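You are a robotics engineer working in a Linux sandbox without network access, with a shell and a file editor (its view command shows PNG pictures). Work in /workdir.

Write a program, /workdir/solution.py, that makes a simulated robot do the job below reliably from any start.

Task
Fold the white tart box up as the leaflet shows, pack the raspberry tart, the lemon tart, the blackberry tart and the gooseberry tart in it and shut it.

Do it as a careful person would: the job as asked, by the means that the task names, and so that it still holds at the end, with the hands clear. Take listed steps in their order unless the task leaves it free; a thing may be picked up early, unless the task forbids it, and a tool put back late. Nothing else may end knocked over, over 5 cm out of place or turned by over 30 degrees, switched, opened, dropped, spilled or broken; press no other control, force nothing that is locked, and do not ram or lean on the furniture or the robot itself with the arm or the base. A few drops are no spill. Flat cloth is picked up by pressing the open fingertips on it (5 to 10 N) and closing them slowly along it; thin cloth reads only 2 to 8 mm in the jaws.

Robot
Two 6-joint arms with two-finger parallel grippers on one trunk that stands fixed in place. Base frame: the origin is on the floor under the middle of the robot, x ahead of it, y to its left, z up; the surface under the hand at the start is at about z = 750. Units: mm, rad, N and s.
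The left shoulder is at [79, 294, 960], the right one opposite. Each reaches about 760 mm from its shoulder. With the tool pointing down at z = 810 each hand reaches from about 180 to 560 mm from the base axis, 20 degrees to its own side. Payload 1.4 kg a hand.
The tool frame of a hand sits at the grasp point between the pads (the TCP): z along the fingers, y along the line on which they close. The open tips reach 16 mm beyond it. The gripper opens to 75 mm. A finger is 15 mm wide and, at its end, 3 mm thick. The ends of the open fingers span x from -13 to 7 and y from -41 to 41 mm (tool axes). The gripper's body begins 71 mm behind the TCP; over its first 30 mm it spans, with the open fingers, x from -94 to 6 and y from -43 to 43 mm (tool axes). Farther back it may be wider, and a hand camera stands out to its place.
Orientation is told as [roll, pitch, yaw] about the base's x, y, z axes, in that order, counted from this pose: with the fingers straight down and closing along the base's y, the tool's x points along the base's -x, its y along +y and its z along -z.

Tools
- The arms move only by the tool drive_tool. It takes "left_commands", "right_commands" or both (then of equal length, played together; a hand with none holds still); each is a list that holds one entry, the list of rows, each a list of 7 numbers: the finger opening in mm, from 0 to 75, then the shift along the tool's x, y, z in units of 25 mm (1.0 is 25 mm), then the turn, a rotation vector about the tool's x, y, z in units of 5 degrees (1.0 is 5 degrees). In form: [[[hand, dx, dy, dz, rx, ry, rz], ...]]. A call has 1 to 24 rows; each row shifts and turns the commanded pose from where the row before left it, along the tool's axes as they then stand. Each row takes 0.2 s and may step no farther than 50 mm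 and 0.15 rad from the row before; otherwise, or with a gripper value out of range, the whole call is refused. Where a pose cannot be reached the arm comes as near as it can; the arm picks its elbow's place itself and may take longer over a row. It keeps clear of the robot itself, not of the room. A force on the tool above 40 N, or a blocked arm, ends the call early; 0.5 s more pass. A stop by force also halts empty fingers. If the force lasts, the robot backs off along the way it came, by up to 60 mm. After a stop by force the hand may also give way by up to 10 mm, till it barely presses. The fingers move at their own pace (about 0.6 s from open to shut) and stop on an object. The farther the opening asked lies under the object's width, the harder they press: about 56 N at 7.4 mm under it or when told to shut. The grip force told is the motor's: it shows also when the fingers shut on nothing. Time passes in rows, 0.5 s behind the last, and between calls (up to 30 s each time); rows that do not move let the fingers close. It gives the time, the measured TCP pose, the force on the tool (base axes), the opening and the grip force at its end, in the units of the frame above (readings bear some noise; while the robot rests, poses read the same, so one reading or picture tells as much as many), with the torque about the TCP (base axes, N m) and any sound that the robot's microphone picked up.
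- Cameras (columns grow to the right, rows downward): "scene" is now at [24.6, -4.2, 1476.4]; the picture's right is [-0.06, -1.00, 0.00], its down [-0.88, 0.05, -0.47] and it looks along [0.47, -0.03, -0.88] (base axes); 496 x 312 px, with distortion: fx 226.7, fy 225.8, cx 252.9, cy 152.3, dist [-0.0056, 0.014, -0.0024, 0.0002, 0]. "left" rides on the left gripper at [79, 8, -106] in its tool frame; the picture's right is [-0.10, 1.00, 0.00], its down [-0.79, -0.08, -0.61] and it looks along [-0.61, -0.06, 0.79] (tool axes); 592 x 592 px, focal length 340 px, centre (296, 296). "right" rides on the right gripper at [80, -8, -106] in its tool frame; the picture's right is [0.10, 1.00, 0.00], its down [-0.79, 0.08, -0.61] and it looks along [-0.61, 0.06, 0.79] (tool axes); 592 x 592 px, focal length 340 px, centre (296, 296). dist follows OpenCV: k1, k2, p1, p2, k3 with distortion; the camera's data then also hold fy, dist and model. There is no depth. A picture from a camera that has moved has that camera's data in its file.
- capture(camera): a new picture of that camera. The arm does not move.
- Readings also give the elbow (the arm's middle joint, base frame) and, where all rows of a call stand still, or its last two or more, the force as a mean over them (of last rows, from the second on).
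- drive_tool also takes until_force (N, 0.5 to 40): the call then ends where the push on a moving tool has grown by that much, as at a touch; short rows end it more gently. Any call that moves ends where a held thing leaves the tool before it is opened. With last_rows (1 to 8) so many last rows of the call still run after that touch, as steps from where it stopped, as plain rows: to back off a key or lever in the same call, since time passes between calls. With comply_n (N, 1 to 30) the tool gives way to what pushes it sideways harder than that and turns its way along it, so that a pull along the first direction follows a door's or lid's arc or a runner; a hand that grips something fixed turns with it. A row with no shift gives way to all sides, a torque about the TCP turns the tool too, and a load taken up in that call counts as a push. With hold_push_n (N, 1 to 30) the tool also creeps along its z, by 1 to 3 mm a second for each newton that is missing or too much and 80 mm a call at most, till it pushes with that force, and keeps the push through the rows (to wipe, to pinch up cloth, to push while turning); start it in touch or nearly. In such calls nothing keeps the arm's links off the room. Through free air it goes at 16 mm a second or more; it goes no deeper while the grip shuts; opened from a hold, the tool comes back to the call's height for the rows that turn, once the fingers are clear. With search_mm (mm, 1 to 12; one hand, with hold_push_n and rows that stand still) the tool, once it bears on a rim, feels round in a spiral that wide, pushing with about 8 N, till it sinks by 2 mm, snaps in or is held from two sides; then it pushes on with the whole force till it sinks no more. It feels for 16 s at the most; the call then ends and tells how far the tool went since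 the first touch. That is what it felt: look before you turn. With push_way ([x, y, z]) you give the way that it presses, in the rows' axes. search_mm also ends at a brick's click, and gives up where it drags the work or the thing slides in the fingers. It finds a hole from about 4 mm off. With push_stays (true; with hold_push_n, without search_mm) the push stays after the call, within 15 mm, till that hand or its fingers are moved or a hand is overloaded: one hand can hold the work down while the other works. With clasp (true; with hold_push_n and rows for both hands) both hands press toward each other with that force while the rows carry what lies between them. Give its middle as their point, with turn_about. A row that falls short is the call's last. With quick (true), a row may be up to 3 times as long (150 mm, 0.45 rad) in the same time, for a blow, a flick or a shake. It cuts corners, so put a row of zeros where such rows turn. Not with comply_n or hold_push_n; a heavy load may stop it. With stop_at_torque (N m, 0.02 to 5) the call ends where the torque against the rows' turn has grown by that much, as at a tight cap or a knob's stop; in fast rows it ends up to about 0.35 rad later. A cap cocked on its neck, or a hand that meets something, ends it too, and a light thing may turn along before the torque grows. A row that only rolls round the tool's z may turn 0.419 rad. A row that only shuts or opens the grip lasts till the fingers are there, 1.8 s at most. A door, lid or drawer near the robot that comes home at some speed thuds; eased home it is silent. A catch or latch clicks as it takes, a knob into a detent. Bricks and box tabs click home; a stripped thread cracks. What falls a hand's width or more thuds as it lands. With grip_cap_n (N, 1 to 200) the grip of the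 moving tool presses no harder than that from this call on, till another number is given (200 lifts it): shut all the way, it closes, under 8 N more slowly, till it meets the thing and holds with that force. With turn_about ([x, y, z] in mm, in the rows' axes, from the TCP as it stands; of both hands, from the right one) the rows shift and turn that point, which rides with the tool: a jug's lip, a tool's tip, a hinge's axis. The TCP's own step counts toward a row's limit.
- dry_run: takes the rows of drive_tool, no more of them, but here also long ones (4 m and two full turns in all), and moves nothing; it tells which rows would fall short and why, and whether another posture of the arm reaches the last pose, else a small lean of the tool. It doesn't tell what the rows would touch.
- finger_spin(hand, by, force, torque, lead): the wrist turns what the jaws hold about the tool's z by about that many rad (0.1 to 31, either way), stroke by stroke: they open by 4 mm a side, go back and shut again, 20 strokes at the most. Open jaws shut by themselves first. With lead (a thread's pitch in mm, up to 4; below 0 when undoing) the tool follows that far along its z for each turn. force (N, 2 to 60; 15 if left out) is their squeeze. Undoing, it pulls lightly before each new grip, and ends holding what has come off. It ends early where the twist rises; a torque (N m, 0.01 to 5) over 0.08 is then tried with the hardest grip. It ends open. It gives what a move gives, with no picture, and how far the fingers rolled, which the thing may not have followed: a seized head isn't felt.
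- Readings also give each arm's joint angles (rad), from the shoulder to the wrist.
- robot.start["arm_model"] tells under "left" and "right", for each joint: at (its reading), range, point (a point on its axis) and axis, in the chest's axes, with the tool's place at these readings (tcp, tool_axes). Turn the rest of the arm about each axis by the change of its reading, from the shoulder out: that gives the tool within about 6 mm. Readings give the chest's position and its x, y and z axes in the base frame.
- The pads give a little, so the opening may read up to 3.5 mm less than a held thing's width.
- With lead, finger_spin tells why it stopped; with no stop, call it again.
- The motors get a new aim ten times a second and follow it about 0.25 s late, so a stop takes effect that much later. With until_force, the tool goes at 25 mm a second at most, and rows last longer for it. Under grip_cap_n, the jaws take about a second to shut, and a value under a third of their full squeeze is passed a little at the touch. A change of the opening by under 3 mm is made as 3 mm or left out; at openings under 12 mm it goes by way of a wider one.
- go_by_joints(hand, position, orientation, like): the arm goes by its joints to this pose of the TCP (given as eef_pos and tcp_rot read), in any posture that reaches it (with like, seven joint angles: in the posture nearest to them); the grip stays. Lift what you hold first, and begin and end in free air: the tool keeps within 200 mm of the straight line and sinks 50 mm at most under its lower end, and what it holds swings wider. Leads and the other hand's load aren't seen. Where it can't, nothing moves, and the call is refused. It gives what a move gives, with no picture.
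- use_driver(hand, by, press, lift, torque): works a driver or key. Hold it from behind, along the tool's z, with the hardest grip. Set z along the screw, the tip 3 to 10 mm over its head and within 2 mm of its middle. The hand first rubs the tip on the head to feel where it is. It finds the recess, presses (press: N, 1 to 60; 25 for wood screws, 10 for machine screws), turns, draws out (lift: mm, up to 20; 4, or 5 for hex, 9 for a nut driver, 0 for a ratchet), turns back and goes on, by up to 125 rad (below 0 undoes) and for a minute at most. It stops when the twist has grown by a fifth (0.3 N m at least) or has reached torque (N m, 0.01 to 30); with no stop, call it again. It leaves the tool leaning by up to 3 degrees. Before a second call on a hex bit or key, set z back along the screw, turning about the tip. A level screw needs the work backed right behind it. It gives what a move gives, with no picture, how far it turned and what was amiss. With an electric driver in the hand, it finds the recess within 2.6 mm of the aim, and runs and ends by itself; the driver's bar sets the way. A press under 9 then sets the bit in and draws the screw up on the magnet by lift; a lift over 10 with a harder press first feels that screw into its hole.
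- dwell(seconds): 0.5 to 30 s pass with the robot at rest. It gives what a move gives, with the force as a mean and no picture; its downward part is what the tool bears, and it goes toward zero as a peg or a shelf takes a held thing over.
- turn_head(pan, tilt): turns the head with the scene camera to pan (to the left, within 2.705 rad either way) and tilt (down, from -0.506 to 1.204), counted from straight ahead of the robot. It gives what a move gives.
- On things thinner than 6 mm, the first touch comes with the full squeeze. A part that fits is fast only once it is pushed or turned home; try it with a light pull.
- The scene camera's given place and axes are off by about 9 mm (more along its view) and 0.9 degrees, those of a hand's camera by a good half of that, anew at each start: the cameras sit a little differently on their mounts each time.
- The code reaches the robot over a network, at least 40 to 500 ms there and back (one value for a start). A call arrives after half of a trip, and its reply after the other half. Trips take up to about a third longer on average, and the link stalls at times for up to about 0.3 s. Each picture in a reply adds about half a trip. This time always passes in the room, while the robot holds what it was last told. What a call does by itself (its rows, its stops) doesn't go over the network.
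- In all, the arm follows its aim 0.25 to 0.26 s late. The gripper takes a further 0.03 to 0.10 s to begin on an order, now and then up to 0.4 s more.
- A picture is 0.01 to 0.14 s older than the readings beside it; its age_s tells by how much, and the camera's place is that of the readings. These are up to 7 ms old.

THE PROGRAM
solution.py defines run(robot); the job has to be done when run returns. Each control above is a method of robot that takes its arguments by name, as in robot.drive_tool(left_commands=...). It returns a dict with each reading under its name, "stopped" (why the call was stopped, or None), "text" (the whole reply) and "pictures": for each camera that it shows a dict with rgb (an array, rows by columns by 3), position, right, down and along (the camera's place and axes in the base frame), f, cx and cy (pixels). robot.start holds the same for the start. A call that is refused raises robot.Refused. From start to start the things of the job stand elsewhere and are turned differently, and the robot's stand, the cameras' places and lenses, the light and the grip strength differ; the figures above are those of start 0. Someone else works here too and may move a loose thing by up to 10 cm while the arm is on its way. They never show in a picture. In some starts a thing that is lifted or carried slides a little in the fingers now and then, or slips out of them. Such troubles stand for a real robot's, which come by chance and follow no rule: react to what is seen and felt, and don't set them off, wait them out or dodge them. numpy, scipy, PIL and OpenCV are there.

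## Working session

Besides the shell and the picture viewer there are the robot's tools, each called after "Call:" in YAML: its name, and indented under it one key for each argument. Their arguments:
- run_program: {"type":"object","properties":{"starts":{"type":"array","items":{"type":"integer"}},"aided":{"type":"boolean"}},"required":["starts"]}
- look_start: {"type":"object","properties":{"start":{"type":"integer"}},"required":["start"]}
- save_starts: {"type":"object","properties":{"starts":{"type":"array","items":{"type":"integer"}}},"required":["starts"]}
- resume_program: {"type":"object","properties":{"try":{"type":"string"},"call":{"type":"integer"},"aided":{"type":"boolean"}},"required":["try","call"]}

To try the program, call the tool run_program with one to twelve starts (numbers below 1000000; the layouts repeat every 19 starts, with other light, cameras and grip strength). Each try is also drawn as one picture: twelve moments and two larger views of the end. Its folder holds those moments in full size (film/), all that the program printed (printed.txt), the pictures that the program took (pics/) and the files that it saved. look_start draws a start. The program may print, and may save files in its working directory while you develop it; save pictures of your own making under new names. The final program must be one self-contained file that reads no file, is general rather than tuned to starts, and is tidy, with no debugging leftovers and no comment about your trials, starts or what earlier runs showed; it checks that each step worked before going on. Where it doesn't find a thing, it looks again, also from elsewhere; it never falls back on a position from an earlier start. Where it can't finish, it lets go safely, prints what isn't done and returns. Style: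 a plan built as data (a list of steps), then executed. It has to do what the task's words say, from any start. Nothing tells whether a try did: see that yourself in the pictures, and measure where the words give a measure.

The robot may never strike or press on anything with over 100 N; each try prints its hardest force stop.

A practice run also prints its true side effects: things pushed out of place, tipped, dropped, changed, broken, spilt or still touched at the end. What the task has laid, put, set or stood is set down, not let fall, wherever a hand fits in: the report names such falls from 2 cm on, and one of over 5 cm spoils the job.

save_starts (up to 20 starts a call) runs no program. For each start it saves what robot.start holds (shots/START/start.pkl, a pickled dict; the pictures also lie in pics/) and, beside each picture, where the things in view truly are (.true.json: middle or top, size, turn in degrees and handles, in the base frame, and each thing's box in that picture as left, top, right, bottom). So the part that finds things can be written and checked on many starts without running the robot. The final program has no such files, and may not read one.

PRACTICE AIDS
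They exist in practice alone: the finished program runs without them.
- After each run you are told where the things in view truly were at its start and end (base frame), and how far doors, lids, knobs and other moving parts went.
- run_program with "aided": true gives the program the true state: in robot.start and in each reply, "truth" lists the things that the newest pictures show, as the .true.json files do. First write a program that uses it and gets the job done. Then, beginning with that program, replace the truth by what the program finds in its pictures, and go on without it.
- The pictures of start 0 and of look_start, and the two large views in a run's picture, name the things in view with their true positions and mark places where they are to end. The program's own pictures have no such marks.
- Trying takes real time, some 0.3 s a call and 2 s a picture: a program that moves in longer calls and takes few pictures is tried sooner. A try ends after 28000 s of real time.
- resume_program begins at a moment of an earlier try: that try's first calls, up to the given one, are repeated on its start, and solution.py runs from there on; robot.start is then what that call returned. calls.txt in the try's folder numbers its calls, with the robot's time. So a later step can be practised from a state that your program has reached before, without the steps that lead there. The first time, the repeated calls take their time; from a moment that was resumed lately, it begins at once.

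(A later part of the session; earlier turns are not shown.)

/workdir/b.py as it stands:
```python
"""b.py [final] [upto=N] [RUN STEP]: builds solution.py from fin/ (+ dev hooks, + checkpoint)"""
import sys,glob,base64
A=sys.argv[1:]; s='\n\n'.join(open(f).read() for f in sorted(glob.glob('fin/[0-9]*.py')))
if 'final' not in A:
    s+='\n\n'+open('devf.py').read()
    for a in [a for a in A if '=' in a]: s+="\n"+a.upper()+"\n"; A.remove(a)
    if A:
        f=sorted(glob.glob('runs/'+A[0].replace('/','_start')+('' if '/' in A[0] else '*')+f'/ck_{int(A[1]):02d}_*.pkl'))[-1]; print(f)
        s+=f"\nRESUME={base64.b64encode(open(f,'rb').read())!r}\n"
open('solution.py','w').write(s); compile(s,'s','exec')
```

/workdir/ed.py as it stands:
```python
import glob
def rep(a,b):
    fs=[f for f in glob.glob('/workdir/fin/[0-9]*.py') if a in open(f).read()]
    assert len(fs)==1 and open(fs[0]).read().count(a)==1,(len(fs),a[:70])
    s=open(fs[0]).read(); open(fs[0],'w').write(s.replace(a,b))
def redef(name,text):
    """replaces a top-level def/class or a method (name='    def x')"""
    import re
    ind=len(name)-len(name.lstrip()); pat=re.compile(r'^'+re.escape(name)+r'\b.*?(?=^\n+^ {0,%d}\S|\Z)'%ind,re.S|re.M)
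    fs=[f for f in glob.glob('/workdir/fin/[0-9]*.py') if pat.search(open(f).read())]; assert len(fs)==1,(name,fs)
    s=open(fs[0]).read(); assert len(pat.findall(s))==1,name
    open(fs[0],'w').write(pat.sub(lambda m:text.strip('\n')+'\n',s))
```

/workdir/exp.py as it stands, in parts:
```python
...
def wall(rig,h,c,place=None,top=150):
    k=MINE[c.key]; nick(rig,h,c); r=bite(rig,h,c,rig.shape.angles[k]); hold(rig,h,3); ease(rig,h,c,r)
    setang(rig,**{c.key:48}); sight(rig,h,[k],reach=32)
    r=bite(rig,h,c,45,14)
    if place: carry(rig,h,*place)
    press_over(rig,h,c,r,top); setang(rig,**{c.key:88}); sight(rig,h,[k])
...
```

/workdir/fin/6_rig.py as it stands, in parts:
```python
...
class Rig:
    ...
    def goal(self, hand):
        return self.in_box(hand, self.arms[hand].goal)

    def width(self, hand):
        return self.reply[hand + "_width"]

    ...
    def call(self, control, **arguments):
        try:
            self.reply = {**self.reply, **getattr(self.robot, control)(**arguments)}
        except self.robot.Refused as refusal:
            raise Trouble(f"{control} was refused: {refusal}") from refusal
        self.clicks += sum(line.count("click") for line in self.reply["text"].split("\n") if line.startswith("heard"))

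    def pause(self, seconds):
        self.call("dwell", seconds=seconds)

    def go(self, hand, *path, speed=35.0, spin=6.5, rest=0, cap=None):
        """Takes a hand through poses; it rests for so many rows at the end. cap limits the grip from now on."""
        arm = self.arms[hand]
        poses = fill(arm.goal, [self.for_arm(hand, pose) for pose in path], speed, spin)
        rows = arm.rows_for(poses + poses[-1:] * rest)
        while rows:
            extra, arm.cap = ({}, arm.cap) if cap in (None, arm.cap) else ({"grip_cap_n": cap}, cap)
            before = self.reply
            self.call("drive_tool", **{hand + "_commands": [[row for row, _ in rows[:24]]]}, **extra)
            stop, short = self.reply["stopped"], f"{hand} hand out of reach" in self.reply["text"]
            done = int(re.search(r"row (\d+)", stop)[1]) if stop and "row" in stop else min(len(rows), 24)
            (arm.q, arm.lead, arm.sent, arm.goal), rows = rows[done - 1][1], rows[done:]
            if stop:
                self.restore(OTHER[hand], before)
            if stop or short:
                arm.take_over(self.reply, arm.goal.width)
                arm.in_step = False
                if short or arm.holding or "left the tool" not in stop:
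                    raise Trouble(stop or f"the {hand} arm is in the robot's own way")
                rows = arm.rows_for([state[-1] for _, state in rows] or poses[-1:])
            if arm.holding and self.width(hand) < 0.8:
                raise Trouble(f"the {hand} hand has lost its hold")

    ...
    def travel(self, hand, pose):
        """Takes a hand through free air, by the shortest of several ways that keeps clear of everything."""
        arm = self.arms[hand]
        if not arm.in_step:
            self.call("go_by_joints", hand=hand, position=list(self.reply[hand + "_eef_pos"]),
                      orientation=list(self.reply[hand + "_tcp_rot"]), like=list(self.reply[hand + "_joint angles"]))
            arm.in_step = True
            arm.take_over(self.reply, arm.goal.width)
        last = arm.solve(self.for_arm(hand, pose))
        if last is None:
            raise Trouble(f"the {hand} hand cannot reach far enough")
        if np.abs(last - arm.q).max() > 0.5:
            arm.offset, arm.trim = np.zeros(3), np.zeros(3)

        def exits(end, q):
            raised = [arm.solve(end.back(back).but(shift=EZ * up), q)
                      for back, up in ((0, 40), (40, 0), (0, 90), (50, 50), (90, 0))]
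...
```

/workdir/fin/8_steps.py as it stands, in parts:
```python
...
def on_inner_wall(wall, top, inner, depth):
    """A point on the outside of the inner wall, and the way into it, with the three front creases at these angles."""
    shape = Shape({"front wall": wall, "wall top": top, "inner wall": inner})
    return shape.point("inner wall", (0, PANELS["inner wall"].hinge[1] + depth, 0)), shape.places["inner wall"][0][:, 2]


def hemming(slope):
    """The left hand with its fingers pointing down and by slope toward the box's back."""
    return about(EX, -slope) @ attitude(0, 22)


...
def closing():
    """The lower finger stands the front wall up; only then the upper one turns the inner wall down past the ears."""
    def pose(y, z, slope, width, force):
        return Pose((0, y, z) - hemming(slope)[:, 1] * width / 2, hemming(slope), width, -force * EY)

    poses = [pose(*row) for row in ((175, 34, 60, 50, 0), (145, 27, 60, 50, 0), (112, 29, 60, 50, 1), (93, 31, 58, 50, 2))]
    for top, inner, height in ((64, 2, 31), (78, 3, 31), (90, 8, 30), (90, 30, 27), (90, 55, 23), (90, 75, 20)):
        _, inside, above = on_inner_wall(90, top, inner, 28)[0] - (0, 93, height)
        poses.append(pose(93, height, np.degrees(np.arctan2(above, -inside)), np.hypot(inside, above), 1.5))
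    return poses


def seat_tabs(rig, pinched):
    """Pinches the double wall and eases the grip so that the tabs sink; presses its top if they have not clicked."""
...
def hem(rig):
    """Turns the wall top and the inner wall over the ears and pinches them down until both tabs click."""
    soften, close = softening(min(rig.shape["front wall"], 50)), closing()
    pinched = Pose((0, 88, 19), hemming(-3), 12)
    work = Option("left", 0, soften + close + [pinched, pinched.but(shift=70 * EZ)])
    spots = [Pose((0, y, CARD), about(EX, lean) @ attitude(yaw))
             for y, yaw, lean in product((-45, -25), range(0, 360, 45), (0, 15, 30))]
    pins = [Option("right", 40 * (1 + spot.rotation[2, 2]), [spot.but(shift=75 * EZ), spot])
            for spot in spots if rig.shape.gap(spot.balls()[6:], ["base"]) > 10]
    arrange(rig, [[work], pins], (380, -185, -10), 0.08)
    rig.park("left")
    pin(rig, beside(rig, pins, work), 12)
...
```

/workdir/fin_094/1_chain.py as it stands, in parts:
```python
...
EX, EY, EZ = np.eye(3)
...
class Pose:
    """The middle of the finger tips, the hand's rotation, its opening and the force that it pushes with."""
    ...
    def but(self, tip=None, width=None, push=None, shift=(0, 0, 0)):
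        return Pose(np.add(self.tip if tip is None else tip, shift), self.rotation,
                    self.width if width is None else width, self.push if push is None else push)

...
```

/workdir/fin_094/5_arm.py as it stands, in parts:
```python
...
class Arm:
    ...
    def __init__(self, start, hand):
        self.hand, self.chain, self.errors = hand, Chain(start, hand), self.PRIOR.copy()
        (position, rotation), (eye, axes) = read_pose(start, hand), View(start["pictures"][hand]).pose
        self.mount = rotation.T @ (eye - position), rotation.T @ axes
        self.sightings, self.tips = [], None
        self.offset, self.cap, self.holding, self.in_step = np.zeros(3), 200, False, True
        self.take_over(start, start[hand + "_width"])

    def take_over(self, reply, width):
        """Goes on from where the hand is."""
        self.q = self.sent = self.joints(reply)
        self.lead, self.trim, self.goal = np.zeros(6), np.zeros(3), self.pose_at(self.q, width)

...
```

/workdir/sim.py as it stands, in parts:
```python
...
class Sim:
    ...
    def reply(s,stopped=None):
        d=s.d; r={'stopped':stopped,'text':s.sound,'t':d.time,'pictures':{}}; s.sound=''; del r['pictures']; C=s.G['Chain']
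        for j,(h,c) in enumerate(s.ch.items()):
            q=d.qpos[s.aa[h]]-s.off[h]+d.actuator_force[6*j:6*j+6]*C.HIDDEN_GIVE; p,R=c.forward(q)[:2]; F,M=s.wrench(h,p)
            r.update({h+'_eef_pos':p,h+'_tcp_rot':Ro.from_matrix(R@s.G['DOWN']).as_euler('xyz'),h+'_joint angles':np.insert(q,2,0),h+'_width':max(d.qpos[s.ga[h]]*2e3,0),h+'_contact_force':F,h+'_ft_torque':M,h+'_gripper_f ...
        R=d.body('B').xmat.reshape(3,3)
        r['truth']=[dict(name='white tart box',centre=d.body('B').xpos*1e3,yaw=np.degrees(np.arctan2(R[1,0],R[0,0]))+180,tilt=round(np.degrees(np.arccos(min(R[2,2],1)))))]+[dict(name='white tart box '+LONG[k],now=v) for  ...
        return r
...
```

```bash
cd /workdir && sed -n '/^def closing/,/^def hem/p' fin_094/8_steps.py | head -40; for s in 14 9 3; do ./N 095/$s 215 256 | sed -n '/dwell/,$p' | grep -v '^[=*]' | sed 's/[FN]Be[0-9]* //g; s/[FN]S[0-9]* *//g' | cut -c1-110 | sed -n 3,13p; echo; done
```

```text
def closing():
    """The upper finger turns the inner wall down while the lower one comes to back the front wall."""
    poses = [on_inner_wall(*row) for row in (
        (38, 58, 2, 32, 35, 30, 0), (60, 70, 3, 32, 35, 40, 1), (78, 80, 5, 32, 30, 55, 2), (86, 90, 10, 32, 25, 60, 4),
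        (88, 90, 30, 32, 20, 60, 5), (90, 90, 55, 32, 10, 50, 5, 1.5), (90, 90, 75, 32, 0, 36, 5, 1.5),
        (90, 90, 90, 32, -3, 26, 5, 1.5))]
    return [poses[0].but(shift=(0, 10, 25))] + poses


def seat_tabs(rig, pinched):
    """Pinches the double wall and eases the grip so that the tabs sink; presses its top if they have not clicked."""
    rig.go("left", pinched, speed=2)
    rig.go("left", pinched.but(width=0), rest=4)
    rig.pause(2)
    for squeeze in (25, 15, 10, 7, 5):
        rig.go("left", pinched.but(width=0), rest=5, cap=squeeze)
    rig.go("left", pinched.but(width=16), rest=2, cap=200)
    rig.go("left", pinched.but(width=60), rest=2)
    rig.go("left", pinched.but(width=60, shift=55 * EZ), speed=12)
    if rig.clicks < 2:
        top = pinched.but(tip=(0, 88, 51), width=4)
        rig.go("left", top.but(shift=12 * EZ), rest=3)
        rig.go("left", top, *(top.but(push=(0, sideways, -10)) for sideways in (0, 3, -3, 3, 0)), top, speed=4)
    rig.go("left", pinched.but(width=60, shift=80 * EZ), speed=12)


def hem(rig):
#237 l g[0,139,62] e[-1,2,-1] w30 G0 F[0,0,2]
#239 l g[0,96,19] e[1,-5,0] w27 G3 F[-6,-2,4] B[378,-177,-9] FFe90 FW89 IW61 NFe90 WT98
#240 dwell
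#241 l g[0,88,18] e[-1,2,1] w14 G22 F[-1,4,6] B[378,-176,-9] FFe92 FW91 IW97 NFe92 WT73
#242 l g[0,88,18] e[-1,4,1] w9 G53 F[-8,10,6] B[379,-176,-9] FFe90 FW90 IW112 NFe90 WT68
#243 dwell IW111 WT69
#244 l g[0,88,18] e[-1,4,1] w9 G27 F[4,-2,8]
#245 l g[0,88,18] e[-1,4,1] w9 G17 F[3,-1,6] IW110 WT70
#246 l g[0,88,18] e[-1,5,1] w9 G12 F[5,-2,6] IW108 WT72
#247 l g[0,88,18] e[-1,4,1] w9 G7 F[-6,7,4] IW107 WT73
#248 l g[0,88,18] e[-1,4,1] w9 G7 F[2,-1,4] IW106 WT74

#232 l g[0,139,62] e[0,2,-2] w30 G0 F[0,1,2] B[373,-193,-12]
#234 l g[0,96,19] e[2,-7,2] w26 G4 F[-1,-6,6] B[373,-191,-12] FFe90 FW89 IW62 NFe90 WT97
#235 dwell
#236 l g[0,88,18] e[0,-1,3] w15 G26 F[-4,9,5] B[374,-190,-12] FW90 IW95 WT74
#237 l g[0,88,18] e[0,2,4] w8 G52 F[3,1,6] IW112 WT68
#238 dwell
#239 l g[0,88,18] e[1,2,3] w9 G28 F[-5,8,5] IW111 WT69
#240 l g[0,88,18] e[1,2,4] w9 G16 F[2,-1,6]
#241 l g[0,88,18] e[1,2,3] w9 G11 F[1,1,5] IW110 WT70
#242 l g[0,88,18] e[1,2,3] w9 G7 F[1,-1,5] IW105 WT76
#243 l g[0,88,18] e[1,2,3] w9 G7 F[2,0,4] IW104

#226 l g[0,139,62] e[-2,0,0] w29 G0 F[0,0,2]
#228 l g[0,96,19] e[-3,-9,1] w26 G4 F[-5,-3,4] B[385,-175,-9] FFe90 FW89 IW64 NFe90 WT95
#229 dwell
#230 l g[0,88,18] e[-4,-4,2] w16 G28 F[-2,4,6] B[385,-174,-9] FFe92 FW91 IW92 NFe92 WT75
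#231 l g[0,88,18] e[-4,0,2] w9 G51 F[-7,10,4] FFe90 FW90 IW111 NFe90 WT69
#232 dwell
#233 l g[0,88,18] e[-4,0,2] w9 G27 F[2,-1,7] IW110 WT70
#234 l g[0,88,18] e[-4,0,2] w9 G16 F[4,-4,6]
#235 l g[0,88,18] e[-4,1,2] w9 G11 F[2,-3,6] IW108 WT73
#236 l g[0,88,18] e[-4,0,2] w9 G6 F[-4,3,4] IW105 WT75
#237 l g[0,88,18] e[-4,1,2] w9 G7 F[-3,3,3] IW104 WT76
```

```bash
cd /workdir && python3 - <<'E'
from ed import *
rep('''    for top, inner, height in ((64, 2, 31), (78, 3, 31), (90, 8, 30), (90, 30, 27), (90, 55, 23), (90, 75, 20)):
        _, inside, above = on_inner_wall(90, top, inner, 28)[0] - (0, 93, height)
''','''    for top, inner, depth, height in ((64, 2, 28, 31), (78, 3, 28, 31), (90, 8, 28, 30), (90, 32, 31, 25), (90, 58, 36, 19)):
        _, inside, above = on_inner_wall(90, top, inner, depth)[0] - (0, 93, height)
''')
rep('''            if stop or short:
                arm.take_over(self.reply, arm.goal.width)
                arm.in_step = False
''','''            if stop or short:
                with suppress(Trouble):
                    self.call("go_by_joints", hand=hand, position=list(self.reply[hand + "_eef_pos"]),
                              orientation=list(self.reply[hand + "_tcp_rot"]), like=list(self.reply[hand + "_joint angles"]))
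                arm.take_over(self.reply, arm.goal.width)
''')
rep('''        if not arm.in_step:
            self.call("go_by_joints", hand=hand, position=list(self.reply[hand + "_eef_pos"]),
                      orientation=list(self.reply[hand + "_tcp_rot"]), like=list(self.reply[hand + "_joint angles"]))
            arm.in_step = True
            arm.take_over(self.reply, arm.goal.width)
''','')
rep('''        self.offset, self.cap, self.holding, self.in_step = np.zeros(3), 200, False, True''','''        self.offset, self.cap, self.holding = np.zeros(3), 200, False''')
E
grep -n "in_step" fin/* *.py | head; python3 b.py upto=7 tries=1 095/0 6
```

```text
solution.py:833:        self.offset, self.cap, self.holding, self.in_step = np.zeros(3), 200, False, True
solution.py:1034:                arm.in_step = False
solution.py:1070:        if not arm.in_step:
solution.py:1073:            arm.in_step = True
runs/095_start0/ck_06_197.pkl
```

Call:
resume_program:
  try: "095_start0"
  call: 197
  aided: true

```text
start 0: the program ran to its end; ended at 614 s after 38 calls; force stops 0; side effects: none; picture: runs/100_start0/film.png
truly, at the start (base frame, mm): white tart box middle [444.0, -156.0, 751.0], turned 166.0 degrees; raspberry tart middle [341.0, 183.0, 763.0], turned -32.0 degrees; white tart box inside top [444.0, -158.0, 753.0], turned 166.0 degrees; lemon tart middle [415.0, 138.0, 763.0], turned -32.0 degrees; blackberry tart middle [386.0, 256.0, 763.0], turned -32.0 degrees; gooseberry tart middle [460.0, 211.0, 763.0], turned -32.0 degrees; white tart box right side middle [336.0, -129.0, 751.0], turned to 0.0 degrees (shut 90.0, open 0.0); small baking sheet middle [401.0, 197.0, 755.0], turned -32.0 degrees; white tart box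 right front ear middle [365.0, -16.0, 751.0], turned to -0.0 degrees (shut 90.0, open 0.0); white tart box right back ear middle [309.0, -242.0, 751.0], turned to 0.0 degrees (shut 90.0, open 0.0); white tart box front wall middle [472.0, -44.0, 751.0], turned to -0.0 degrees (shut 90.0, open 0.0); white tart box wall top middle [479.0, -17.0, 751.0], turned to -0.0 degrees (shut 90.0, open 0.0); white tart box inner wall middle [486.0, 10.0, 751.0], turned to 0.0 degrees (shut 90.0, open 0.0); white tart box back wall middle [416.0, -269.0, 751.0], turned to -0.0 degrees (shut 90.0, open 0.0); white tart box left side middle [552.0, -183.0, 751.0], turned to 0.0 degrees (shut 90.0, open 0.0); white tart box left front ear middle [580.0, -69.0, 751.0], turned to -0.0 degrees (shut 90.0, open 0.0)
truly, at the end (base frame, mm): white tart box middle [403.0, -151.0, 752.0], turned 179.0 degrees; raspberry tart middle [341.0, 183.0, 763.0], turned -32.0 degrees; white tart box inside top [403.0, -152.0, 753.0], turned 179.0 degrees; lemon tart middle [415.0, 138.0, 763.0], turned -32.0 degrees; blackberry tart middle [386.0, 256.0, 763.0], turned -32.0 degrees; white tart box inner wall middle [405.0, -54.0, 806.0], turned to 38.4 degrees (shut 90.0, open 0.0); white tart box wall top middle [405.0, -31.0, 793.0], turned to 65.5 degrees (shut 90.0, open 0.0); white tart box front wall middle [405.0, -44.0, 771.0], turned to 52.2 degrees (shut 90.0, open 0.0); white tart box left back ear middle [461.0, -241.0, 776.0], turned to 88.6 degrees (shut 90.0, open 0.0); white tart box right front ear middle [347.0, -59.0, 777.0], turned to 85.8 degrees (shut 90.0, open 0.0); white tart box right back ear middle [342.0, -239.0, 777.0], turned to 87.9 degrees (shut 90.0, open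 0.0); white tart box left front ear middle [462.0, -62.0, 776.0], turned to 87.1 degrees (shut 90.0, open 0.0); white tart box back wall middle [401.0, -267.0, 752.0], turned to 0.0 degrees (shut 90.0, open 0.0); white tart box left side middle [490.0, -152.0, 776.0], turned to 89.6 degrees (shut 90.0, open 0.0); white tart box right side middle [316.0, -149.0, 776.0], turned to 88.0 degrees (shut 90.0, open 0.0); white tart box lid middle [399.0, -378.0, 752.0], turned to -0.1 degrees (shut 90.0, open 0.0)
truly, parts that move: white tart box right side turns from 90 (shut) to 0 (open) degrees: 0 at the start, 0 to 90.5 on the way, 88 at the end; white tart box right front ear turns from 90 (shut) to 0 (open) degrees: -0 at the start, -0 to 94.2 on the way, 85.8 at the end; white tart box right back ear turns from 90 (shut) to 0 (open) degrees: 0 at the start, 0 to 88 on the way, 87.9 at the end; white tart box front wall turns from 90 (shut) to 0 (open) degrees: -0 at the start, -0 to 90.5 on the way, 52.2 at the end; white tart box wall top turns from 90 (shut) to 0 (open) degrees: -0 at the start, -0 to 112.9 on the way, 65.5 at the end; white tart box inner wall turns from 90 (shut) to 0 (open) degrees: 0 at the start, 0 to 72.1 on the way, 38.4 at the end; white tart box back wall turns from 90 (shut) to 0 (open) degrees: -0 at the start, -0 to 0.1 on the way, 0 at the end; white tart box left side turns from 90 (shut) to 0 (open) degrees: 0 at the start, 0 to 90.5 on the way, 89.6 at the end
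lock the inner wall: the tabs have not both clicked
```

```bash
cd /workdir && ./N 100 213 260 | sed 's/FBe8[0-9] //; s/NBe8[0-9] //' | cut -c1-130
```

```text
#213 l g[0,102,49] e[6,-4,5] w0 G43 F[3,-3,6] B[403,-150,-1] FFe86 FS89 FW44 IW10 NFe86 NS89 WT105
#214 dwell FS90 FW29 IW8 NS90 WT113
#215 l g[0,147,89] e[1,1,-1] w0 G44 F[4,-4,-3] FFe85 FS89 FW44 IW2 NFe84 NS87 WT65
#216 l g[0,162,56] e[-1,2,-2] w49 G0 F[-3,1,3]
#217 l g[0,132,49] e[0,1,-1] w49 G0 F[-2,1,3]
#218 l g[0,80,52] e[2,1,1] w50 G1 F[-4,7,2] FFe91 FS88 FW90 NFe94 NS86 WT63
#219 l g[0,79,20] e[2,1,7] w29 G3 F[-5,8,9] FFe90 FS90 IW40 NFe91 NS90 WT99
#220 dwell NFe90
#221 l g[0,88,19] e[2,-4,6] w19 G56 F[-5,13,8] B[403,-151,-1] IW60 WT97
#222 l g[0,88,19] e[2,-4,6] w19 G56 F[-5,13,8] IW61 WT96
#223 dwell IW64 WT94
#224 l g[0,88,19] e[2,-4,6] w19 G25 F[-1,5,8] IW65
#225 l g[0,88,19] e[3,-4,6] w19 G18 F[-4,8,8] WT93
#226 l g[0,88,18] e[3,-3,7] w19 G12 F[2,-2,12]
#227 l g[0,88,16] e[4,-2,8] w20 G8 F[0,-2,15] IW64 WT94
#228 l g[0,88,14] e[5,-1,9] w20 G6 F[-6,6,15]
#229 l g[0,88,14] e[5,-2,12] w19 G25 F[0,1,2] IW72 WT88
#230 l g[0,88,19] e[6,-1,6] w60 G0 F[0,-1,3] FFe89 FW87 IW49 NFe89 WT86
#231 l g[0,88,74] e[3,-1,-2] w60 G0 F[2,-2,-2] FFe87 FW52 IW38 NFe86 NS88 WT66
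#232 l g[0,88,63] e[0,3,0] w4 G0 F[2,-1,2] FW51 IW39 WT70
#233 l g[0,88,51] e[2,1,2] w4 G0 F[2,-3,11] FFe88 FW53 IW49 NFe88 NS90
#234 l g[0,88,99] e[3,2,-1] w59 G0 F[1,-1,-2] FFe87 FW52 IW38 NFe86 NS88 WT66
#235 r g[0,-45,83] e[1,1,-1] w0 G38 F[1,0,-4]
!! lock the inner wall: the tabs have not both clicked
!! CRASH
== end #235 t614
```

```bash
cd /workdir && python3 - <<'E'
from ed import *
rep('''    rig.go("left", pinched.but(width=0), rest=4)
    rig.pause(2)
    for squeeze, lower''','''    rig.go("left", pinched.but(width=0), rest=4)
    if rig.width("left") > 14:
        for s in (3, 8, 13, 18):
            rig.go("left", pinched.but(width=0, rotation=hemming(s)), spin=3, rest=2)
        rig.go("left", pinched.but(width=0), spin=3, rest=2)
    rig.pause(2)
    for squeeze, lower''')
E
grep -n "def but" -A8 fin/2_card.py fin/1_chain.py | head -30; python3 b.py upto=7 tries=1 095/0 6
```

```text
fin/2_card.py:98:    def but(self, changes):
fin/2_card.py-99-        return Shape({**self.angles, **changes})
fin/2_card.py-100-
fin/2_card.py-101-    def point(self, name, flat):
fin/2_card.py-102-        """Where a point of the flat blank has got to."""
fin/2_card.py-103-        rotation, shift = self.places[name]
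fin/2_card.py-104-        return np.asarray(flat, float) @ rotation.T + shift
fin/2_card.py-105-
fin/2_card.py-106-    def shaded(self, eye):
--
fin/1_chain.py:112:    def but(self, tip=None, width=None, push=None, shift=(0, 0, 0)):
fin/1_chain.py-113-        return Pose(np.add(self.tip if tip is None else tip, shift), self.rotation,
fin/1_chain.py-114-                    self.width if width is None else width, self.push if push is None else push)
fin/1_chain.py-115-
fin/1_chain.py-116-    def back(self, length):
fin/1_chain.py-117-        """The same pose, drawn back along the fingers."""
fin/1_chain.py-118-        return self.but(shift=-length * self.rotation[:, 2])
fin/1_chain.py-119-
fin/1_chain.py-120-    def toward(self, other, share):
runs/095_start0/ck_06_197.pkl
```

```bash
cd /workdir && python3 - <<'E'
from ed import *
rep('''pinched.but(width=0, rotation=hemming(s))''','''Pose(pinched.tip, hemming(s), 0)''')
E
python3 b.py upto=7 tries=1 095/0 6
```

```text
runs/095_start0/ck_06_197.pkl
```

Call:
resume_program:
  try: "095_start0"
  call: 197
  aided: true

```text
start 0: the program ran to its end; ended at 625 s after 43 calls; force stops 0; side effects: none; picture: runs/101_start0/film.png
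truly, at the start (base frame, mm): white tart box middle [444.0, -156.0, 751.0], turned 166.0 degrees; raspberry tart middle [341.0, 183.0, 763.0], turned -32.0 degrees; white tart box inside top [444.0, -158.0, 753.0], turned 166.0 degrees; lemon tart middle [415.0, 138.0, 763.0], turned -32.0 degrees; blackberry tart middle [386.0, 256.0, 763.0], turned -32.0 degrees; gooseberry tart middle [460.0, 211.0, 763.0], turned -32.0 degrees; white tart box right side middle [336.0, -129.0, 751.0], turned to 0.0 degrees (shut 90.0, open 0.0); small baking sheet middle [401.0, 197.0, 755.0], turned -32.0 degrees; white tart box right front ear middle [365.0, -16.0, 751.0], turned to -0.0 degrees (shut 90.0, open 0.0); white tart box right back ear middle [309.0, -242.0, 751.0], turned to 0.0 degrees (shut 90.0, open 0.0); white tart box front wall middle [472.0, -44.0, 751.0], turned to -0.0 degrees (shut 90.0, open 0.0); white tart box wall top middle [479.0, -17.0, 751.0], turned to -0.0 degrees (shut 90.0, open 0.0); white tart box inner wall middle [486.0, 10.0, 751.0], turned to 0.0 degrees (shut 90.0, open 0.0); white tart box back wall middle [416.0, -269.0, 751.0], turned to -0.0 degrees (shut 90.0, open 0.0); white tart box left side middle [552.0, -183.0, 751.0], turned to 0.0 degrees (shut 90.0, open 0.0); white tart box left front ear middle [580.0, -69.0, 751.0], turned to -0.0 degrees (shut 90.0, open 0.0)
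truly, at the end (base frame, mm): white tart box middle [404.0, -150.0, 752.0], turned 179.0 degrees; raspberry tart middle [341.0, 183.0, 763.0], turned -32.0 degrees; white tart box inside top [404.0, -152.0, 753.0], turned 179.0 degrees; lemon tart middle [415.0, 138.0, 763.0], turned -32.0 degrees; blackberry tart middle [386.0, 256.0, 763.0], turned -32.0 degrees; gooseberry tart middle [460.0, 211.0, 763.0], turned -32.0 degrees; white tart box right lid wing middle [298.0, -379.0, 752.0], turned to 0.0 degrees (shut 90.0, open 0.0); white tart box lid middle [399.0, -378.0, 751.0], turned to -0.0 degrees (shut 90.0, open 0.0); white tart box right back ear middle [343.0, -238.0, 776.0], turned to 87.9 degrees (shut 90.0, open 0.0); white tart box lid flap middle [397.0, -484.0, 752.0], turned to 0.0 degrees (shut 90.0, open 0.0); white tart box back wall middle [401.0, -267.0, 752.0], turned to 0.0 degrees (shut 90.0, open 0.0); white tart box right side middle [317.0, -149.0, 776.0], turned to 89.2 degrees (shut 90.0, open 0.0); white tart box left back ear middle [461.0, -240.0, 776.0], turned to 88.6 degrees (shut 90.0, open 0.0); white tart box left lid wing middle [500.0, -383.0, 752.0], turned to 0.5 degrees (shut 90.0, open 0.0); small baking sheet middle [401.0, 197.0, 755.0], turned -32.0 degrees; white tart box left side middle [490.0, -152.0, 776.0], turned to 90.1 degrees (shut 90.0, open 0.0)
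truly, parts that move: white tart box right side turns from 90 (shut) to 0 (open) degrees: 0 at the start, 0 to 90.3 on the way, 89.2 at the end; white tart box right front ear turns from 90 (shut) to 0 (open) degrees: -0 at the start, -0 to 94.8 on the way, 89.6 at the end; white tart box right back ear turns from 90 (shut) to 0 (open) degrees: 0 at the start, 0 to 88 on the way, 87.9 at the end; white tart box front wall turns from 90 (shut) to 0 (open) degrees: -0 at the start, -0 to 90.5 on the way, 89.5 at the end; white tart box wall top turns from 90 (shut) to 0 (open) degrees: -0 at the start, -0 to 112.8 on the way, 79.6 at the end; white tart box inner wall turns from 90 (shut) to 0 (open) degrees: 0 at the start, 0 to 118.9 on the way, 99.4 at the end; white tart box back wall turns from 90 (shut) to 0 (open) degrees: -0 at the start, -0 to 0.1 on the way, 0 at the end; white tart box left side turns from 90 (shut) to 0 (open) degrees: 0 at the start, 0 to 90.2 on the way, 90.1 at the end
The box is folded, packed and shut.
```

```bash
cd /workdir && ./N 101 218 260 | sed 's/FBe8[0-9] //; s/NBe8[0-9] //' | cut -c1-130
```

```text
#218 l g[0,80,52] e[2,1,1] w50 G1 F[-4,7,2] B[404,-150,-1] FFe91 FS88 FW90 IW2 NFe95 NS86 WT63
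#219 l g[0,79,20] e[2,2,7] w28 G3 F[-6,8,8] FFe90 FS90 IW41 NFe91 NS90 WT99
#220 dwell NFe90
#221 l g[0,88,19] e[2,-3,6] w19 G56 F[-4,13,8] IW60 WT97
#222 l g[0,88,19] e[2,-3,6] w19 G56 F[-3,11,8] IW61 WT96
#223 l g[0,88,19] e[3,2,7] w9 G51 F[-2,2,8] IW108 NS89 WT70
#224 l g[0,88,19] e[4,3,7] w10 G56 F[4,-7,11] IW110 WT67
#225 l g[0,88,19] e[5,2,7] w12 G56 F[0,-5,13] IW113 WT59
#226 l g[0,88,19] e[5,1,8] w14 G56 F[1,-4,15] IW119 WT47
#227 l g[0,88,19] e[2,3,6] w9 G50 F[-6,10,9] IW102 WT78
#228 dwell
#229 l g[0,88,19] e[2,3,6] w9 G24 F[-6,8,7] WT79
#230 l g[0,88,19] e[2,3,6] w9 G17 F[-4,6,8] IW101
!#231 heard: click, click
#231 l g[0,88,18] e[2,3,7] w9 G12 F[2,-1,14] WT80
#232 l g[0,88,16] e[3,3,8] w9 G7 F[-2,3,11]
#233 l g[0,88,14] e[4,4,7] w10 G7 F[-6,5,11]
#234 l g[0,88,14] e[4,4,9] w16 G0 F[0,0,1] IW99
#235 l g[0,88,19] e[2,4,3] w60 G0 F[0,1,-1]
#236 l g[0,88,74] e[4,3,-2] w60 G0 F[1,0,-2]
#237 l g[0,88,99] e[4,3,-1] w60 G0 F[1,-1,-3]
#238 r g[0,-45,83] e[1,2,-2] w0 G38 F[1,0,-2]
!! The box is folded, packed and shut.
#239 l g[-185,553,180] e[-2,1,-1] w74 G0 F[4,1,1]
#240 r g[-158,-247,180] e[2,1,-4] w74 G0 F[3,-1,1]
== end #240 t625
```

```bash
cd /workdir && python3 - <<'E'
from ed import *
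redef('def seat_tabs', '''def seat_tabs(rig, pinched):
    """Pinches the double wall. Rolling the jaws one way lifts the tabs over the base, and the other way sinks them."""
    rig.go("left", pinched, speed=2)
    rig.go("left", pinched.but(width=0), rest=4)
    for slope in (4, 12):
        if rig.width("left") > 13:
            rig.go("left", Pose(pinched.tip, hemming(slope)), spin=3, rest=3)
    doubled = rig.width("left") < 15
    rig.go("left", Pose(pinched.tip, hemming(-6)), spin=3, rest=10)
    for squeeze, lower in ((25, 0), (15, 0), (10, 1), (7, 2), (4, 3)):
        rig.go("left", pinched.but(width=0, shift=-lower * EZ), rest=5, cap=squeeze)
    rig.go("left", pinched.but(width=16, shift=-lower * EZ), rest=2, cap=200)
    rig.go("left", pinched.but(width=60), rest=2)
    rig.go("left", pinched.but(width=60, shift=58 * EZ), speed=12)
    if doubled and rig.clicks < 2:
        top = pinched.but(tip=(0, 88, 51), width=4)
        rig.go("left", top.but(shift=12 * EZ), rest=3)
        rig.go("left", top, *(top.but(push=(0, sideways, -10)) for sideways in (0, 3, -3, 3, 0)), top, speed=4)
    rig.go("left", pinched.but(width=60, shift=83 * EZ), speed=12)
''')
rep('''pinched = Pose((0, 88, 19), hemming(-3), 12)''','''pinched = Pose((0, 88, 16), hemming(-3), 12)''')
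rep('''(90, 32, 31, 25), (90, 58, 36, 19)):''','''(90, 32, 32, 24), (90, 58, 39, 16)):''')
E
sed -n 105,111p fin/1_chain.py; python3 b.py upto=7 tries=2 095/14 6
```

```text
class Pose:
    """The middle of the finger tips, the hand's rotation, its opening and the force that it pushes with."""

    def __init__(self, tip, rotation, width=0.0, push=(0, 0, 0)):
        self.tip, self.rotation = np.array(tip, float), rotation
        self.width, self.push = float(width), np.array(push, float)

runs/095_start14/ck_06_218.pkl
```

Call:
resume_program:
  try: "095_start14"
  call: 218
  aided: true

```text
start 14: the program ran to its end; ended at 675 s after 43 calls; force stops 1, the hardest at 47 N; side effects: none; picture: runs/102_start14/film.png
truly, at the start (base frame, mm): white tart box middle [350.0, -206.0, 751.0], turned 161.0 degrees; raspberry tart middle [378.0, 179.0, 763.0], turned -114.0 degrees; white tart box inside top [349.0, -208.0, 753.0], turned 161.0 degrees; lemon tart middle [343.0, 100.0, 763.0], turned -114.0 degrees; blackberry tart middle [456.0, 145.0, 763.0], turned -114.0 degrees; gooseberry tart middle [422.0, 66.0, 763.0], turned -114.0 degrees; small baking sheet middle [400.0, 123.0, 755.0], turned -114.0 degrees; white tart box right front ear middle [284.0, -59.0, 751.0], turned to -0.0 degrees (shut 90.0, open 0.0); white tart box right side middle [245.0, -170.0, 751.0], turned to 0.0 degrees (shut 90.0, open 0.0); white tart box front wall middle [388.0, -96.0, 751.0], turned to -0.0 degrees (shut 90.0, open 0.0); white tart box wall top middle [397.0, -70.0, 751.0], turned to -0.0 degrees (shut 90.0, open 0.0); white tart box inner wall middle [406.0, -44.0, 751.0], turned to 0.0 degrees (shut 90.0, open 0.0);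 white tart box right back ear middle [207.0, -279.0, 751.0], turned to 0.0 degrees (shut 90.0, open 0.0); white tart box left front ear middle [493.0, -131.0, 751.0], turned to -0.0 degrees (shut 90.0, open 0.0); white tart box left side middle [455.0, -242.0, 751.0], turned to 0.0 degrees (shut 90.0, open 0.0); white tart box back wall middle [312.0, -316.0, 751.0], turned to -0.0 degrees (shut 90.0, open 0.0)
truly, at the end (base frame, mm): white tart box middle [378.0, -204.0, 752.0], turned 171.0 degrees; raspberry tart middle [378.0, 179.0, 763.0], turned -114.0 degrees; white tart box inside top [378.0, -206.0, 753.0], turned 171.0 degrees; lemon tart middle [343.0, 100.0, 763.0], turned -114.0 degrees; blackberry tart middle [456.0, 145.0, 763.0], turned -114.0 degrees; gooseberry tart middle [422.0, 66.0, 763.0], turned -114.0 degrees; white tart box right lid wing middle [242.0, -416.0, 752.0], turned to 0.1 degrees (shut 90.0, open 0.0); white tart box right back ear middle [306.0, -283.0, 776.0], turned to 87.3 degrees (shut 90.0, open 0.0); white tart box lid middle [343.0, -428.0, 751.0], turned to -0.0 degrees (shut 90.0, open 0.0); white tart box back wall middle [360.0, -319.0, 751.0], turned to -0.0 degrees (shut 90.0, open 0.0); white tart box lid flap middle [326.0, -534.0, 752.0], turned to 0.0 degrees (shut 90.0, open 0.0); white tart box left back ear middle [422.0, -301.0, 776.0], turned to 87.5 degrees (shut 90.0, open 0.0); white tart box right side middle [293.0, -191.0, 776.0], turned to 89.7 degrees (shut 90.0, open 0.0); white tart box left lid wing middle [442.0, -447.0, 752.0], turned to 0.2 degrees (shut 90.0, open 0.0); white tart box left side middle [463.0, -217.0, 776.0], turned to 90.3 degrees (shut 90.0, open 0.0); white tart box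 right front ear middle [335.0, -108.0, 776.0], turned to 89.6 degrees (shut 90.0, open 0.0)
truly, parts that move: white tart box right front ear turns from 90 (shut) to 0 (open) degrees: -0 at the start, -31.1 to 138.9 on the way, 89.6 at the end; white tart box right side turns from 90 (shut) to 0 (open) degrees: 0 at the start, 0 to 149 on the way, 89.7 at the end; white tart box front wall turns from 90 (shut) to 0 (open) degrees: -0 at the start, -0.9 to 90.5 on the way, 89.5 at the end; white tart box wall top turns from 90 (shut) to 0 (open) degrees: -0 at the start, -0.1 to 108.1 on the way, 79.7 at the end; white tart box inner wall turns from 90 (shut) to 0 (open) degrees: 0 at the start, 0 to 110.6 on the way, 99.3 at the end; white tart box right back ear turns from 90 (shut) to 0 (open) degrees: 0 at the start, -31.7 to 148.1 on the way, 87.3 at the end; white tart box left front ear turns from 90 (shut) to 0 (open) degrees: -0 at the start, -36.9 to 138.9 on the way, 89.6 at the end; white tart box left side turns from 90 (shut) to 0 (open) degrees: 0 at the start, 0 to 150.3 on the way, 90.3 at the end
The box is folded, packed and shut.
```

```bash
cd /workdir && ./N 102 230 280 | sed 's/FBe8[0-9] //; s/NBe8[0-9] //' | cut -c1-130; cat tt.py | head -40
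```

```text
#230 l g[0,194,101] e[-2,5,-3] w0 G41 F[-5,1,1] B[378,-203,-9] FFe86 FS89 FW42 NFe85 NS88
#231 l g[0,159,41] e[0,1,-1] w0 G41 F[-4,2,2]
#234 l g[0,102,49] e[5,-3,3] w0 G41 F[3,-2,7] FW48 IW10 NFe86 NS89 WT102
#235 dwell FFe85 FW37 IW8 NFe85 WT108
#236 l g[0,147,89] e[1,1,-3] w0 G40 F[5,-3,-2] FS88 FW47 IW2 NS88 WT63
#237 l g[0,163,56] e[0,3,-1] w50 G0 F[-2,0,3]
#238 l g[0,133,49] e[1,2,0] w50 G0 F[-3,2,3]
#239 l g[0,80,52] e[3,2,-3] w50 G1 F[-5,7,4] FFe91 FS87 FW89 NFe92 NS87 WT62
!#240 stopped in row 21 (left hand): the held thing left the tool; the commanded pose is now the measured one
#241 r g[0,-45,3] e[0,2,3] w0 G41 F[3,0,17] FFe90 FS90 FW90 IW47 NFe90 NS90 WT98
#243 l g[0,78,17] e[2,2,2] w28 G3 F[-6,10,5] IW48
#244 dwell
#245 l g[0,88,16] e[2,-4,4] w20 G52 F[-5,12,4] IW62 WT96
#246 l g[0,88,16] e[2,-4,4] w20 G51 F[-4,13,4] IW64 WT94
#247 l g[0,88,16] e[3,2,5] w9 G52 F[8,-8,6] IW111 WT69
#248 l g[0,88,16] e[2,2,4] w9 G53 F[2,4,5] B[378,-204,-9] IW101 WT79
!#249 heard: click, click
#249 l g[0,88,16] e[2,2,4] w9 G24 F[6,-4,4] WT80
#250 l g[0,88,16] e[2,2,4] w9 G16 F[-8,9,2]
#251 l g[0,88,15] e[2,2,4] w9 G11 F[4,-2,8]
#252 l g[0,88,14] e[2,2,5] w9 G7 F[2,-1,9]
#253 l g[0,88,13] e[2,2,4] w9 G6 F[0,-2,9]
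#254 l g[0,88,13] e[0,0,1] w16 G0 F[0,1,2] IW99
#255 l g[0,88,16] e[1,-1,2] w60 G0 F[-3,4,0]
#256 l g[0,88,74] e[0,-1,-1] w60 G0 F[3,-2,-3]
#257 l g[0,88,99] e[1,-2,1] w60 G0 F[-5,6,-1]
#258 r g[0,-45,83] e[2,-1,-1] w0 G41 F[1,0,-3]
!! The box is folded, packed and shut.
#260 l g[-255,574,180] e[3,1,-1] w74 G0 F[3,1,1]
#261 r g[-116,-214,180] e[2,0,1] w74 G0 F[3,0,2]
== end #261 t675
exec(open('ld.py').read())
np.set_printoptions(precision=2)
for run,ns in (('095/14',(355,357,376,381,389)),('095/9',(342,354,403)),('095/3',(346,364))):
  for o in recs(run):
    if o['control']=='view' and o['n'] in ns:
        v=view_of(o); T={k:np.array(t['centre']) for k,t in o['T'].items() if k in FILLINGS}
        D=find_discs(v,np.array([420,100.]),300,TABLE+21,lambda p:True); print(run,o['n'],o['camera'],'white',v.white,'wood',v.wood-v.white)
        for s,m,t in D:
            k=min(T,key=lambda k:np.linalg.norm(T[k]-m)); e=(m-T[k])[:2]
            if np.linalg.norm(e)<45: print('   ',k[:5],e.round(),f'{s:.2f}',t,'->',min(FILLINGS,key=lambda n:colour_miss(t,n))[:5],f'{colour_miss(t,k):.2f}')
```

```bash
cd /workdir && for s in 14 9 3; do grep -E '^(== (8|9|1[0-3]) |\* best_place)' runs/095_start$s/log.txt | sed -n '/== 8/,$p' | sed 's/ t[0-9]* B.*//; s/\* best_place//; s/space.*//' | tr '\n' ' ' | cut -c1-900; echo; done; ./N 095/9 352 384 | sed 's/[FN][BF]e[0-9]* //g; s/[FN]S[0-9]* *//g' | cut -c1-120 | grep -v '^= '; ./N 095/14 357 376 | sed 's/[FN][BF]e[0-9]* //g; s/[FN]S[0-9]* *//g' | cut -c1-120
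```

```text
== 8 fold the flap in #270  [382,-101,-10]->[382,-101,-10] hint(410, -170, 12) worth[19]  == 9 start the near wing #282  [387,-109,-12]->[440,-170,20] hint(410, -170, 12) worth[19]  == 10 fold the near wing in #302  [449,-157,25]->[440,-200,-58] hint(440, -200, -58) worth[18]  == 11 start the far wing #322  [439,-206,-59]->[439,-206,-59] hint(410, -150, -70) worth[15]  == 12 fold the far wing in #334  [436,-198,-57]->[410,-160,-86] hint(410, -160, -70) worth[19]  == 13 pack the raspberry tart #353 

== 8 fold the flap in #265  [384,-100,-9]->[384,-100,-9] hint(410, -170, 12) worth[19]  == 9 start the near wing #277  [380,-94,-10]->[425,-170,20] hint(410, -170, 12) worth[19]  == 10 fold the near wing in #297  [426,-165,22]->[455,-175,-58] hint(440, -200, -58) worth[19]  == 11 start the far wing #317  [458,-181,-58]->[458,-181,-58] hint(410, -150, -70) worth[15]  == 12 fold the far wing in #329  [458,-176,-58]->[458,-176,-58] hint(410, -160, -70) worth[15]  == 13 pack the raspberry tart #340  [467,-176,-58]->[380,-55,40] hint(380, -130, 0) worth[20,20,19,19]  

== 8 fold the flap in #257  [384,-102,-9]->[384,-102,-9] hint(410, -170, 12) worth[19]  == 9 start the near wing #269  [371,-95,-7]->[425,-170,20] hint(410, -170, 12) worth[19]  == 10 fold the near wing in #289  [425,-163,21]->[455,-225,-66] hint(440, -200, -58) worth[19]  == 11 start the far wing #309  [458,-223,-65]->[458,-223,-65] hint(410, -150, -70) worth[17]  == 12 fold the far wing in #321  [453,-217,-66]->[453,-217,-66] hint(410, -160, -70) worth[17]  == 13 pack the raspberry tart #332  [463,-222,-64]->[380,-55,40] hint(380, -130, 0) worth[19,19,20,19]  

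#352 r g[-347,-170,180] e[0,-1,-2] w75 G0 F[1,-4,2] B[378,-62,38] BW32 FL45 FW90 FWg87 IW98 LID-2 NW88 WT81
#353 l g[219,73,82] e[-1,-4,1] w75 G0 F[-4,9,-1]
* spot_tart raspberry moved[0,3] err[-3,19] inbox[220,75,13]
#355 l g[219,76,56] e[-2,-1,-4] w75 G0 F[4,-9,-1]
* spot_tart raspberry moved[1,2] err[-3,21] inbox[220,75,13]
#357 l g[220,77,34] e[1,-1,-1] w75 G0 F[-1,0,2]
#358 l g[220,77,12] e[0,-1,-1] w75 G0 F[-2,4,1]
#359 l g[220,77,12] e[-1,-2,-2] w63 G0 F[-4,7,1]
#360 l g[220,77,12] e[0,-1,-3] w42 G5 F[-1,1,1]
!! pack the raspberry tart: the raspberry tart is not in the jaws
#361 l g[220,77,12] e[0,-1,-3] w60 G0 F[1,0,0]
#362 l g[220,77,82] e[1,-1,-3] w60 G0 F[0,0,-2]
#363 l g[173,438,180] e[0,1,0] w75 G0 F[2,-1,2]
#365 r g[-104,-60,113] e[0,0,-1] w75 G0 F[-4,2,-1]
#367 r g[-343,-169,180] e[2,0,-2] w75 G0 F[1,-2,0]
* find_tarts r[-1,17] l[-4,15] b[-2,14] g[-5,12] sheet[480,200]
* best_route left comfort-2 cost2 z[0,0,-100] x[97,-26,0] at[38,-39,12]
#369 l g[218,88,82] e[-2,-2,1] w75 G0 F[-4,10,-2]
* spot_tart raspberry moved[1,4] err[-3,21] inbox[220,75,13]
#371 l g[219,93,56] e[1,-1,-2] w75 G0 F[3,-7,-1]
* spot_tart raspberry moved[2,-1] err[-1,21] inbox[220,75,13]
#373 l g[220,91,34] e[0,-1,0] w75 G0 F[-1,3,1]
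#374 l g[220,91,12] e[-1,-1,0] w75 G0 F[-3,5,3]
#375 l g[220,91,12] e[0,-1,-1] w62 G0 F[0,2,0]
#376 l g[220,91,12] e[0,-1,-1] w34 G6 F[1,-6,2]
!! pack the raspberry tart: the raspberry tart is not in the jaws
#377 l g[220,91,12] e[0,-1,-1] w60 G0 F[3,-5,1]
#378 l g[220,91,82] e[1,-1,-3] w60 G0 F[0,-1,-3]
#379 l g[170,453,180] e[3,-2,0] w75 G0 F[3,-2,1]
#381 r g[-94,-54,133] e[-1,0,-3] w75 G0 F[0,0,2]
#383 r g[-344,-170,180] e[2,-1,-2] w75 G0 F[0,0,-2]
* find_tarts r[-2,16] l[-4,15] b[-2,14] g[-5,12] sheet[480,200]
* best_route left comfort-2 cost5 z[30,-17,-94] x[-81,47,-34] at[36,-38,11]
#358 l g[-334,2,56] e[-1,-1,0] w74 G0 F[0,-1,2] B[404,-149,-85] BW32 FL46 FW90 FWg89 IW98 LID11 NW89 WT82
* spot_tart raspberry moved[-2,0] err[8,2] inbox[-329,3,13]
#360 l g[-336,2,33] e[-1,-1,0] w74 G0 F[0,0,3]
#361 l g[-336,2,11] e[-2,-2,-1] w74 G0 F[-1,0,2]
#362 l g[-336,2,11] e[-1,-1,-1] w62 G0 F[0,3,0]
#363 l g[-336,2,11] e[-1,1,0] w45 G3 F[0,-2,0]
#364 l g[-336,2,39] e[-1,2,-2] w45 G4 F[0,0,-3]
#365 l g[36,-37,73] e[2,5,0] w45 G4 F[-9,-5,-2]
= #366 hand r15 share0.89 len308 moved[-1,3,1] err[4,-4,0] cam[0,0,2]
#367 l g[36,-37,73] e[-4,2,-6] w45 G4 F[9,5,-2]
#368 l g[36,-37,73] e[2,2,0] w45 G3 F[-8,-3,0]
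#369 l g[36,-37,73] e[-3,0,-6] w45 G4 F[10,6,-2]
#370 l g[36,-37,21] e[-3,-2,-1] w45 G4 F[0,1,3]
#371 l g[36,-37,17] e[-2,-2,-1] w45 G4 F[0,0,2]
#372 l g[36,-37,17] e[1,1,0] w45 G4 F[-10,-5,1]
#373 l g[36,-37,11] e[1,1,-1] w45 G3 F[3,1,5]
#374 l g[36,-37,11] e[1,1,0] w66 G0 F[-1,0,0]
#375 l g[36,-37,73] e[3,2,-5] w66 G0 F[1,0,-3]
* spot_tart raspberry moved[2,4] err[1,-1] inbox[40,-32,12]
== 14 pack the lemon tart #376 t994
```

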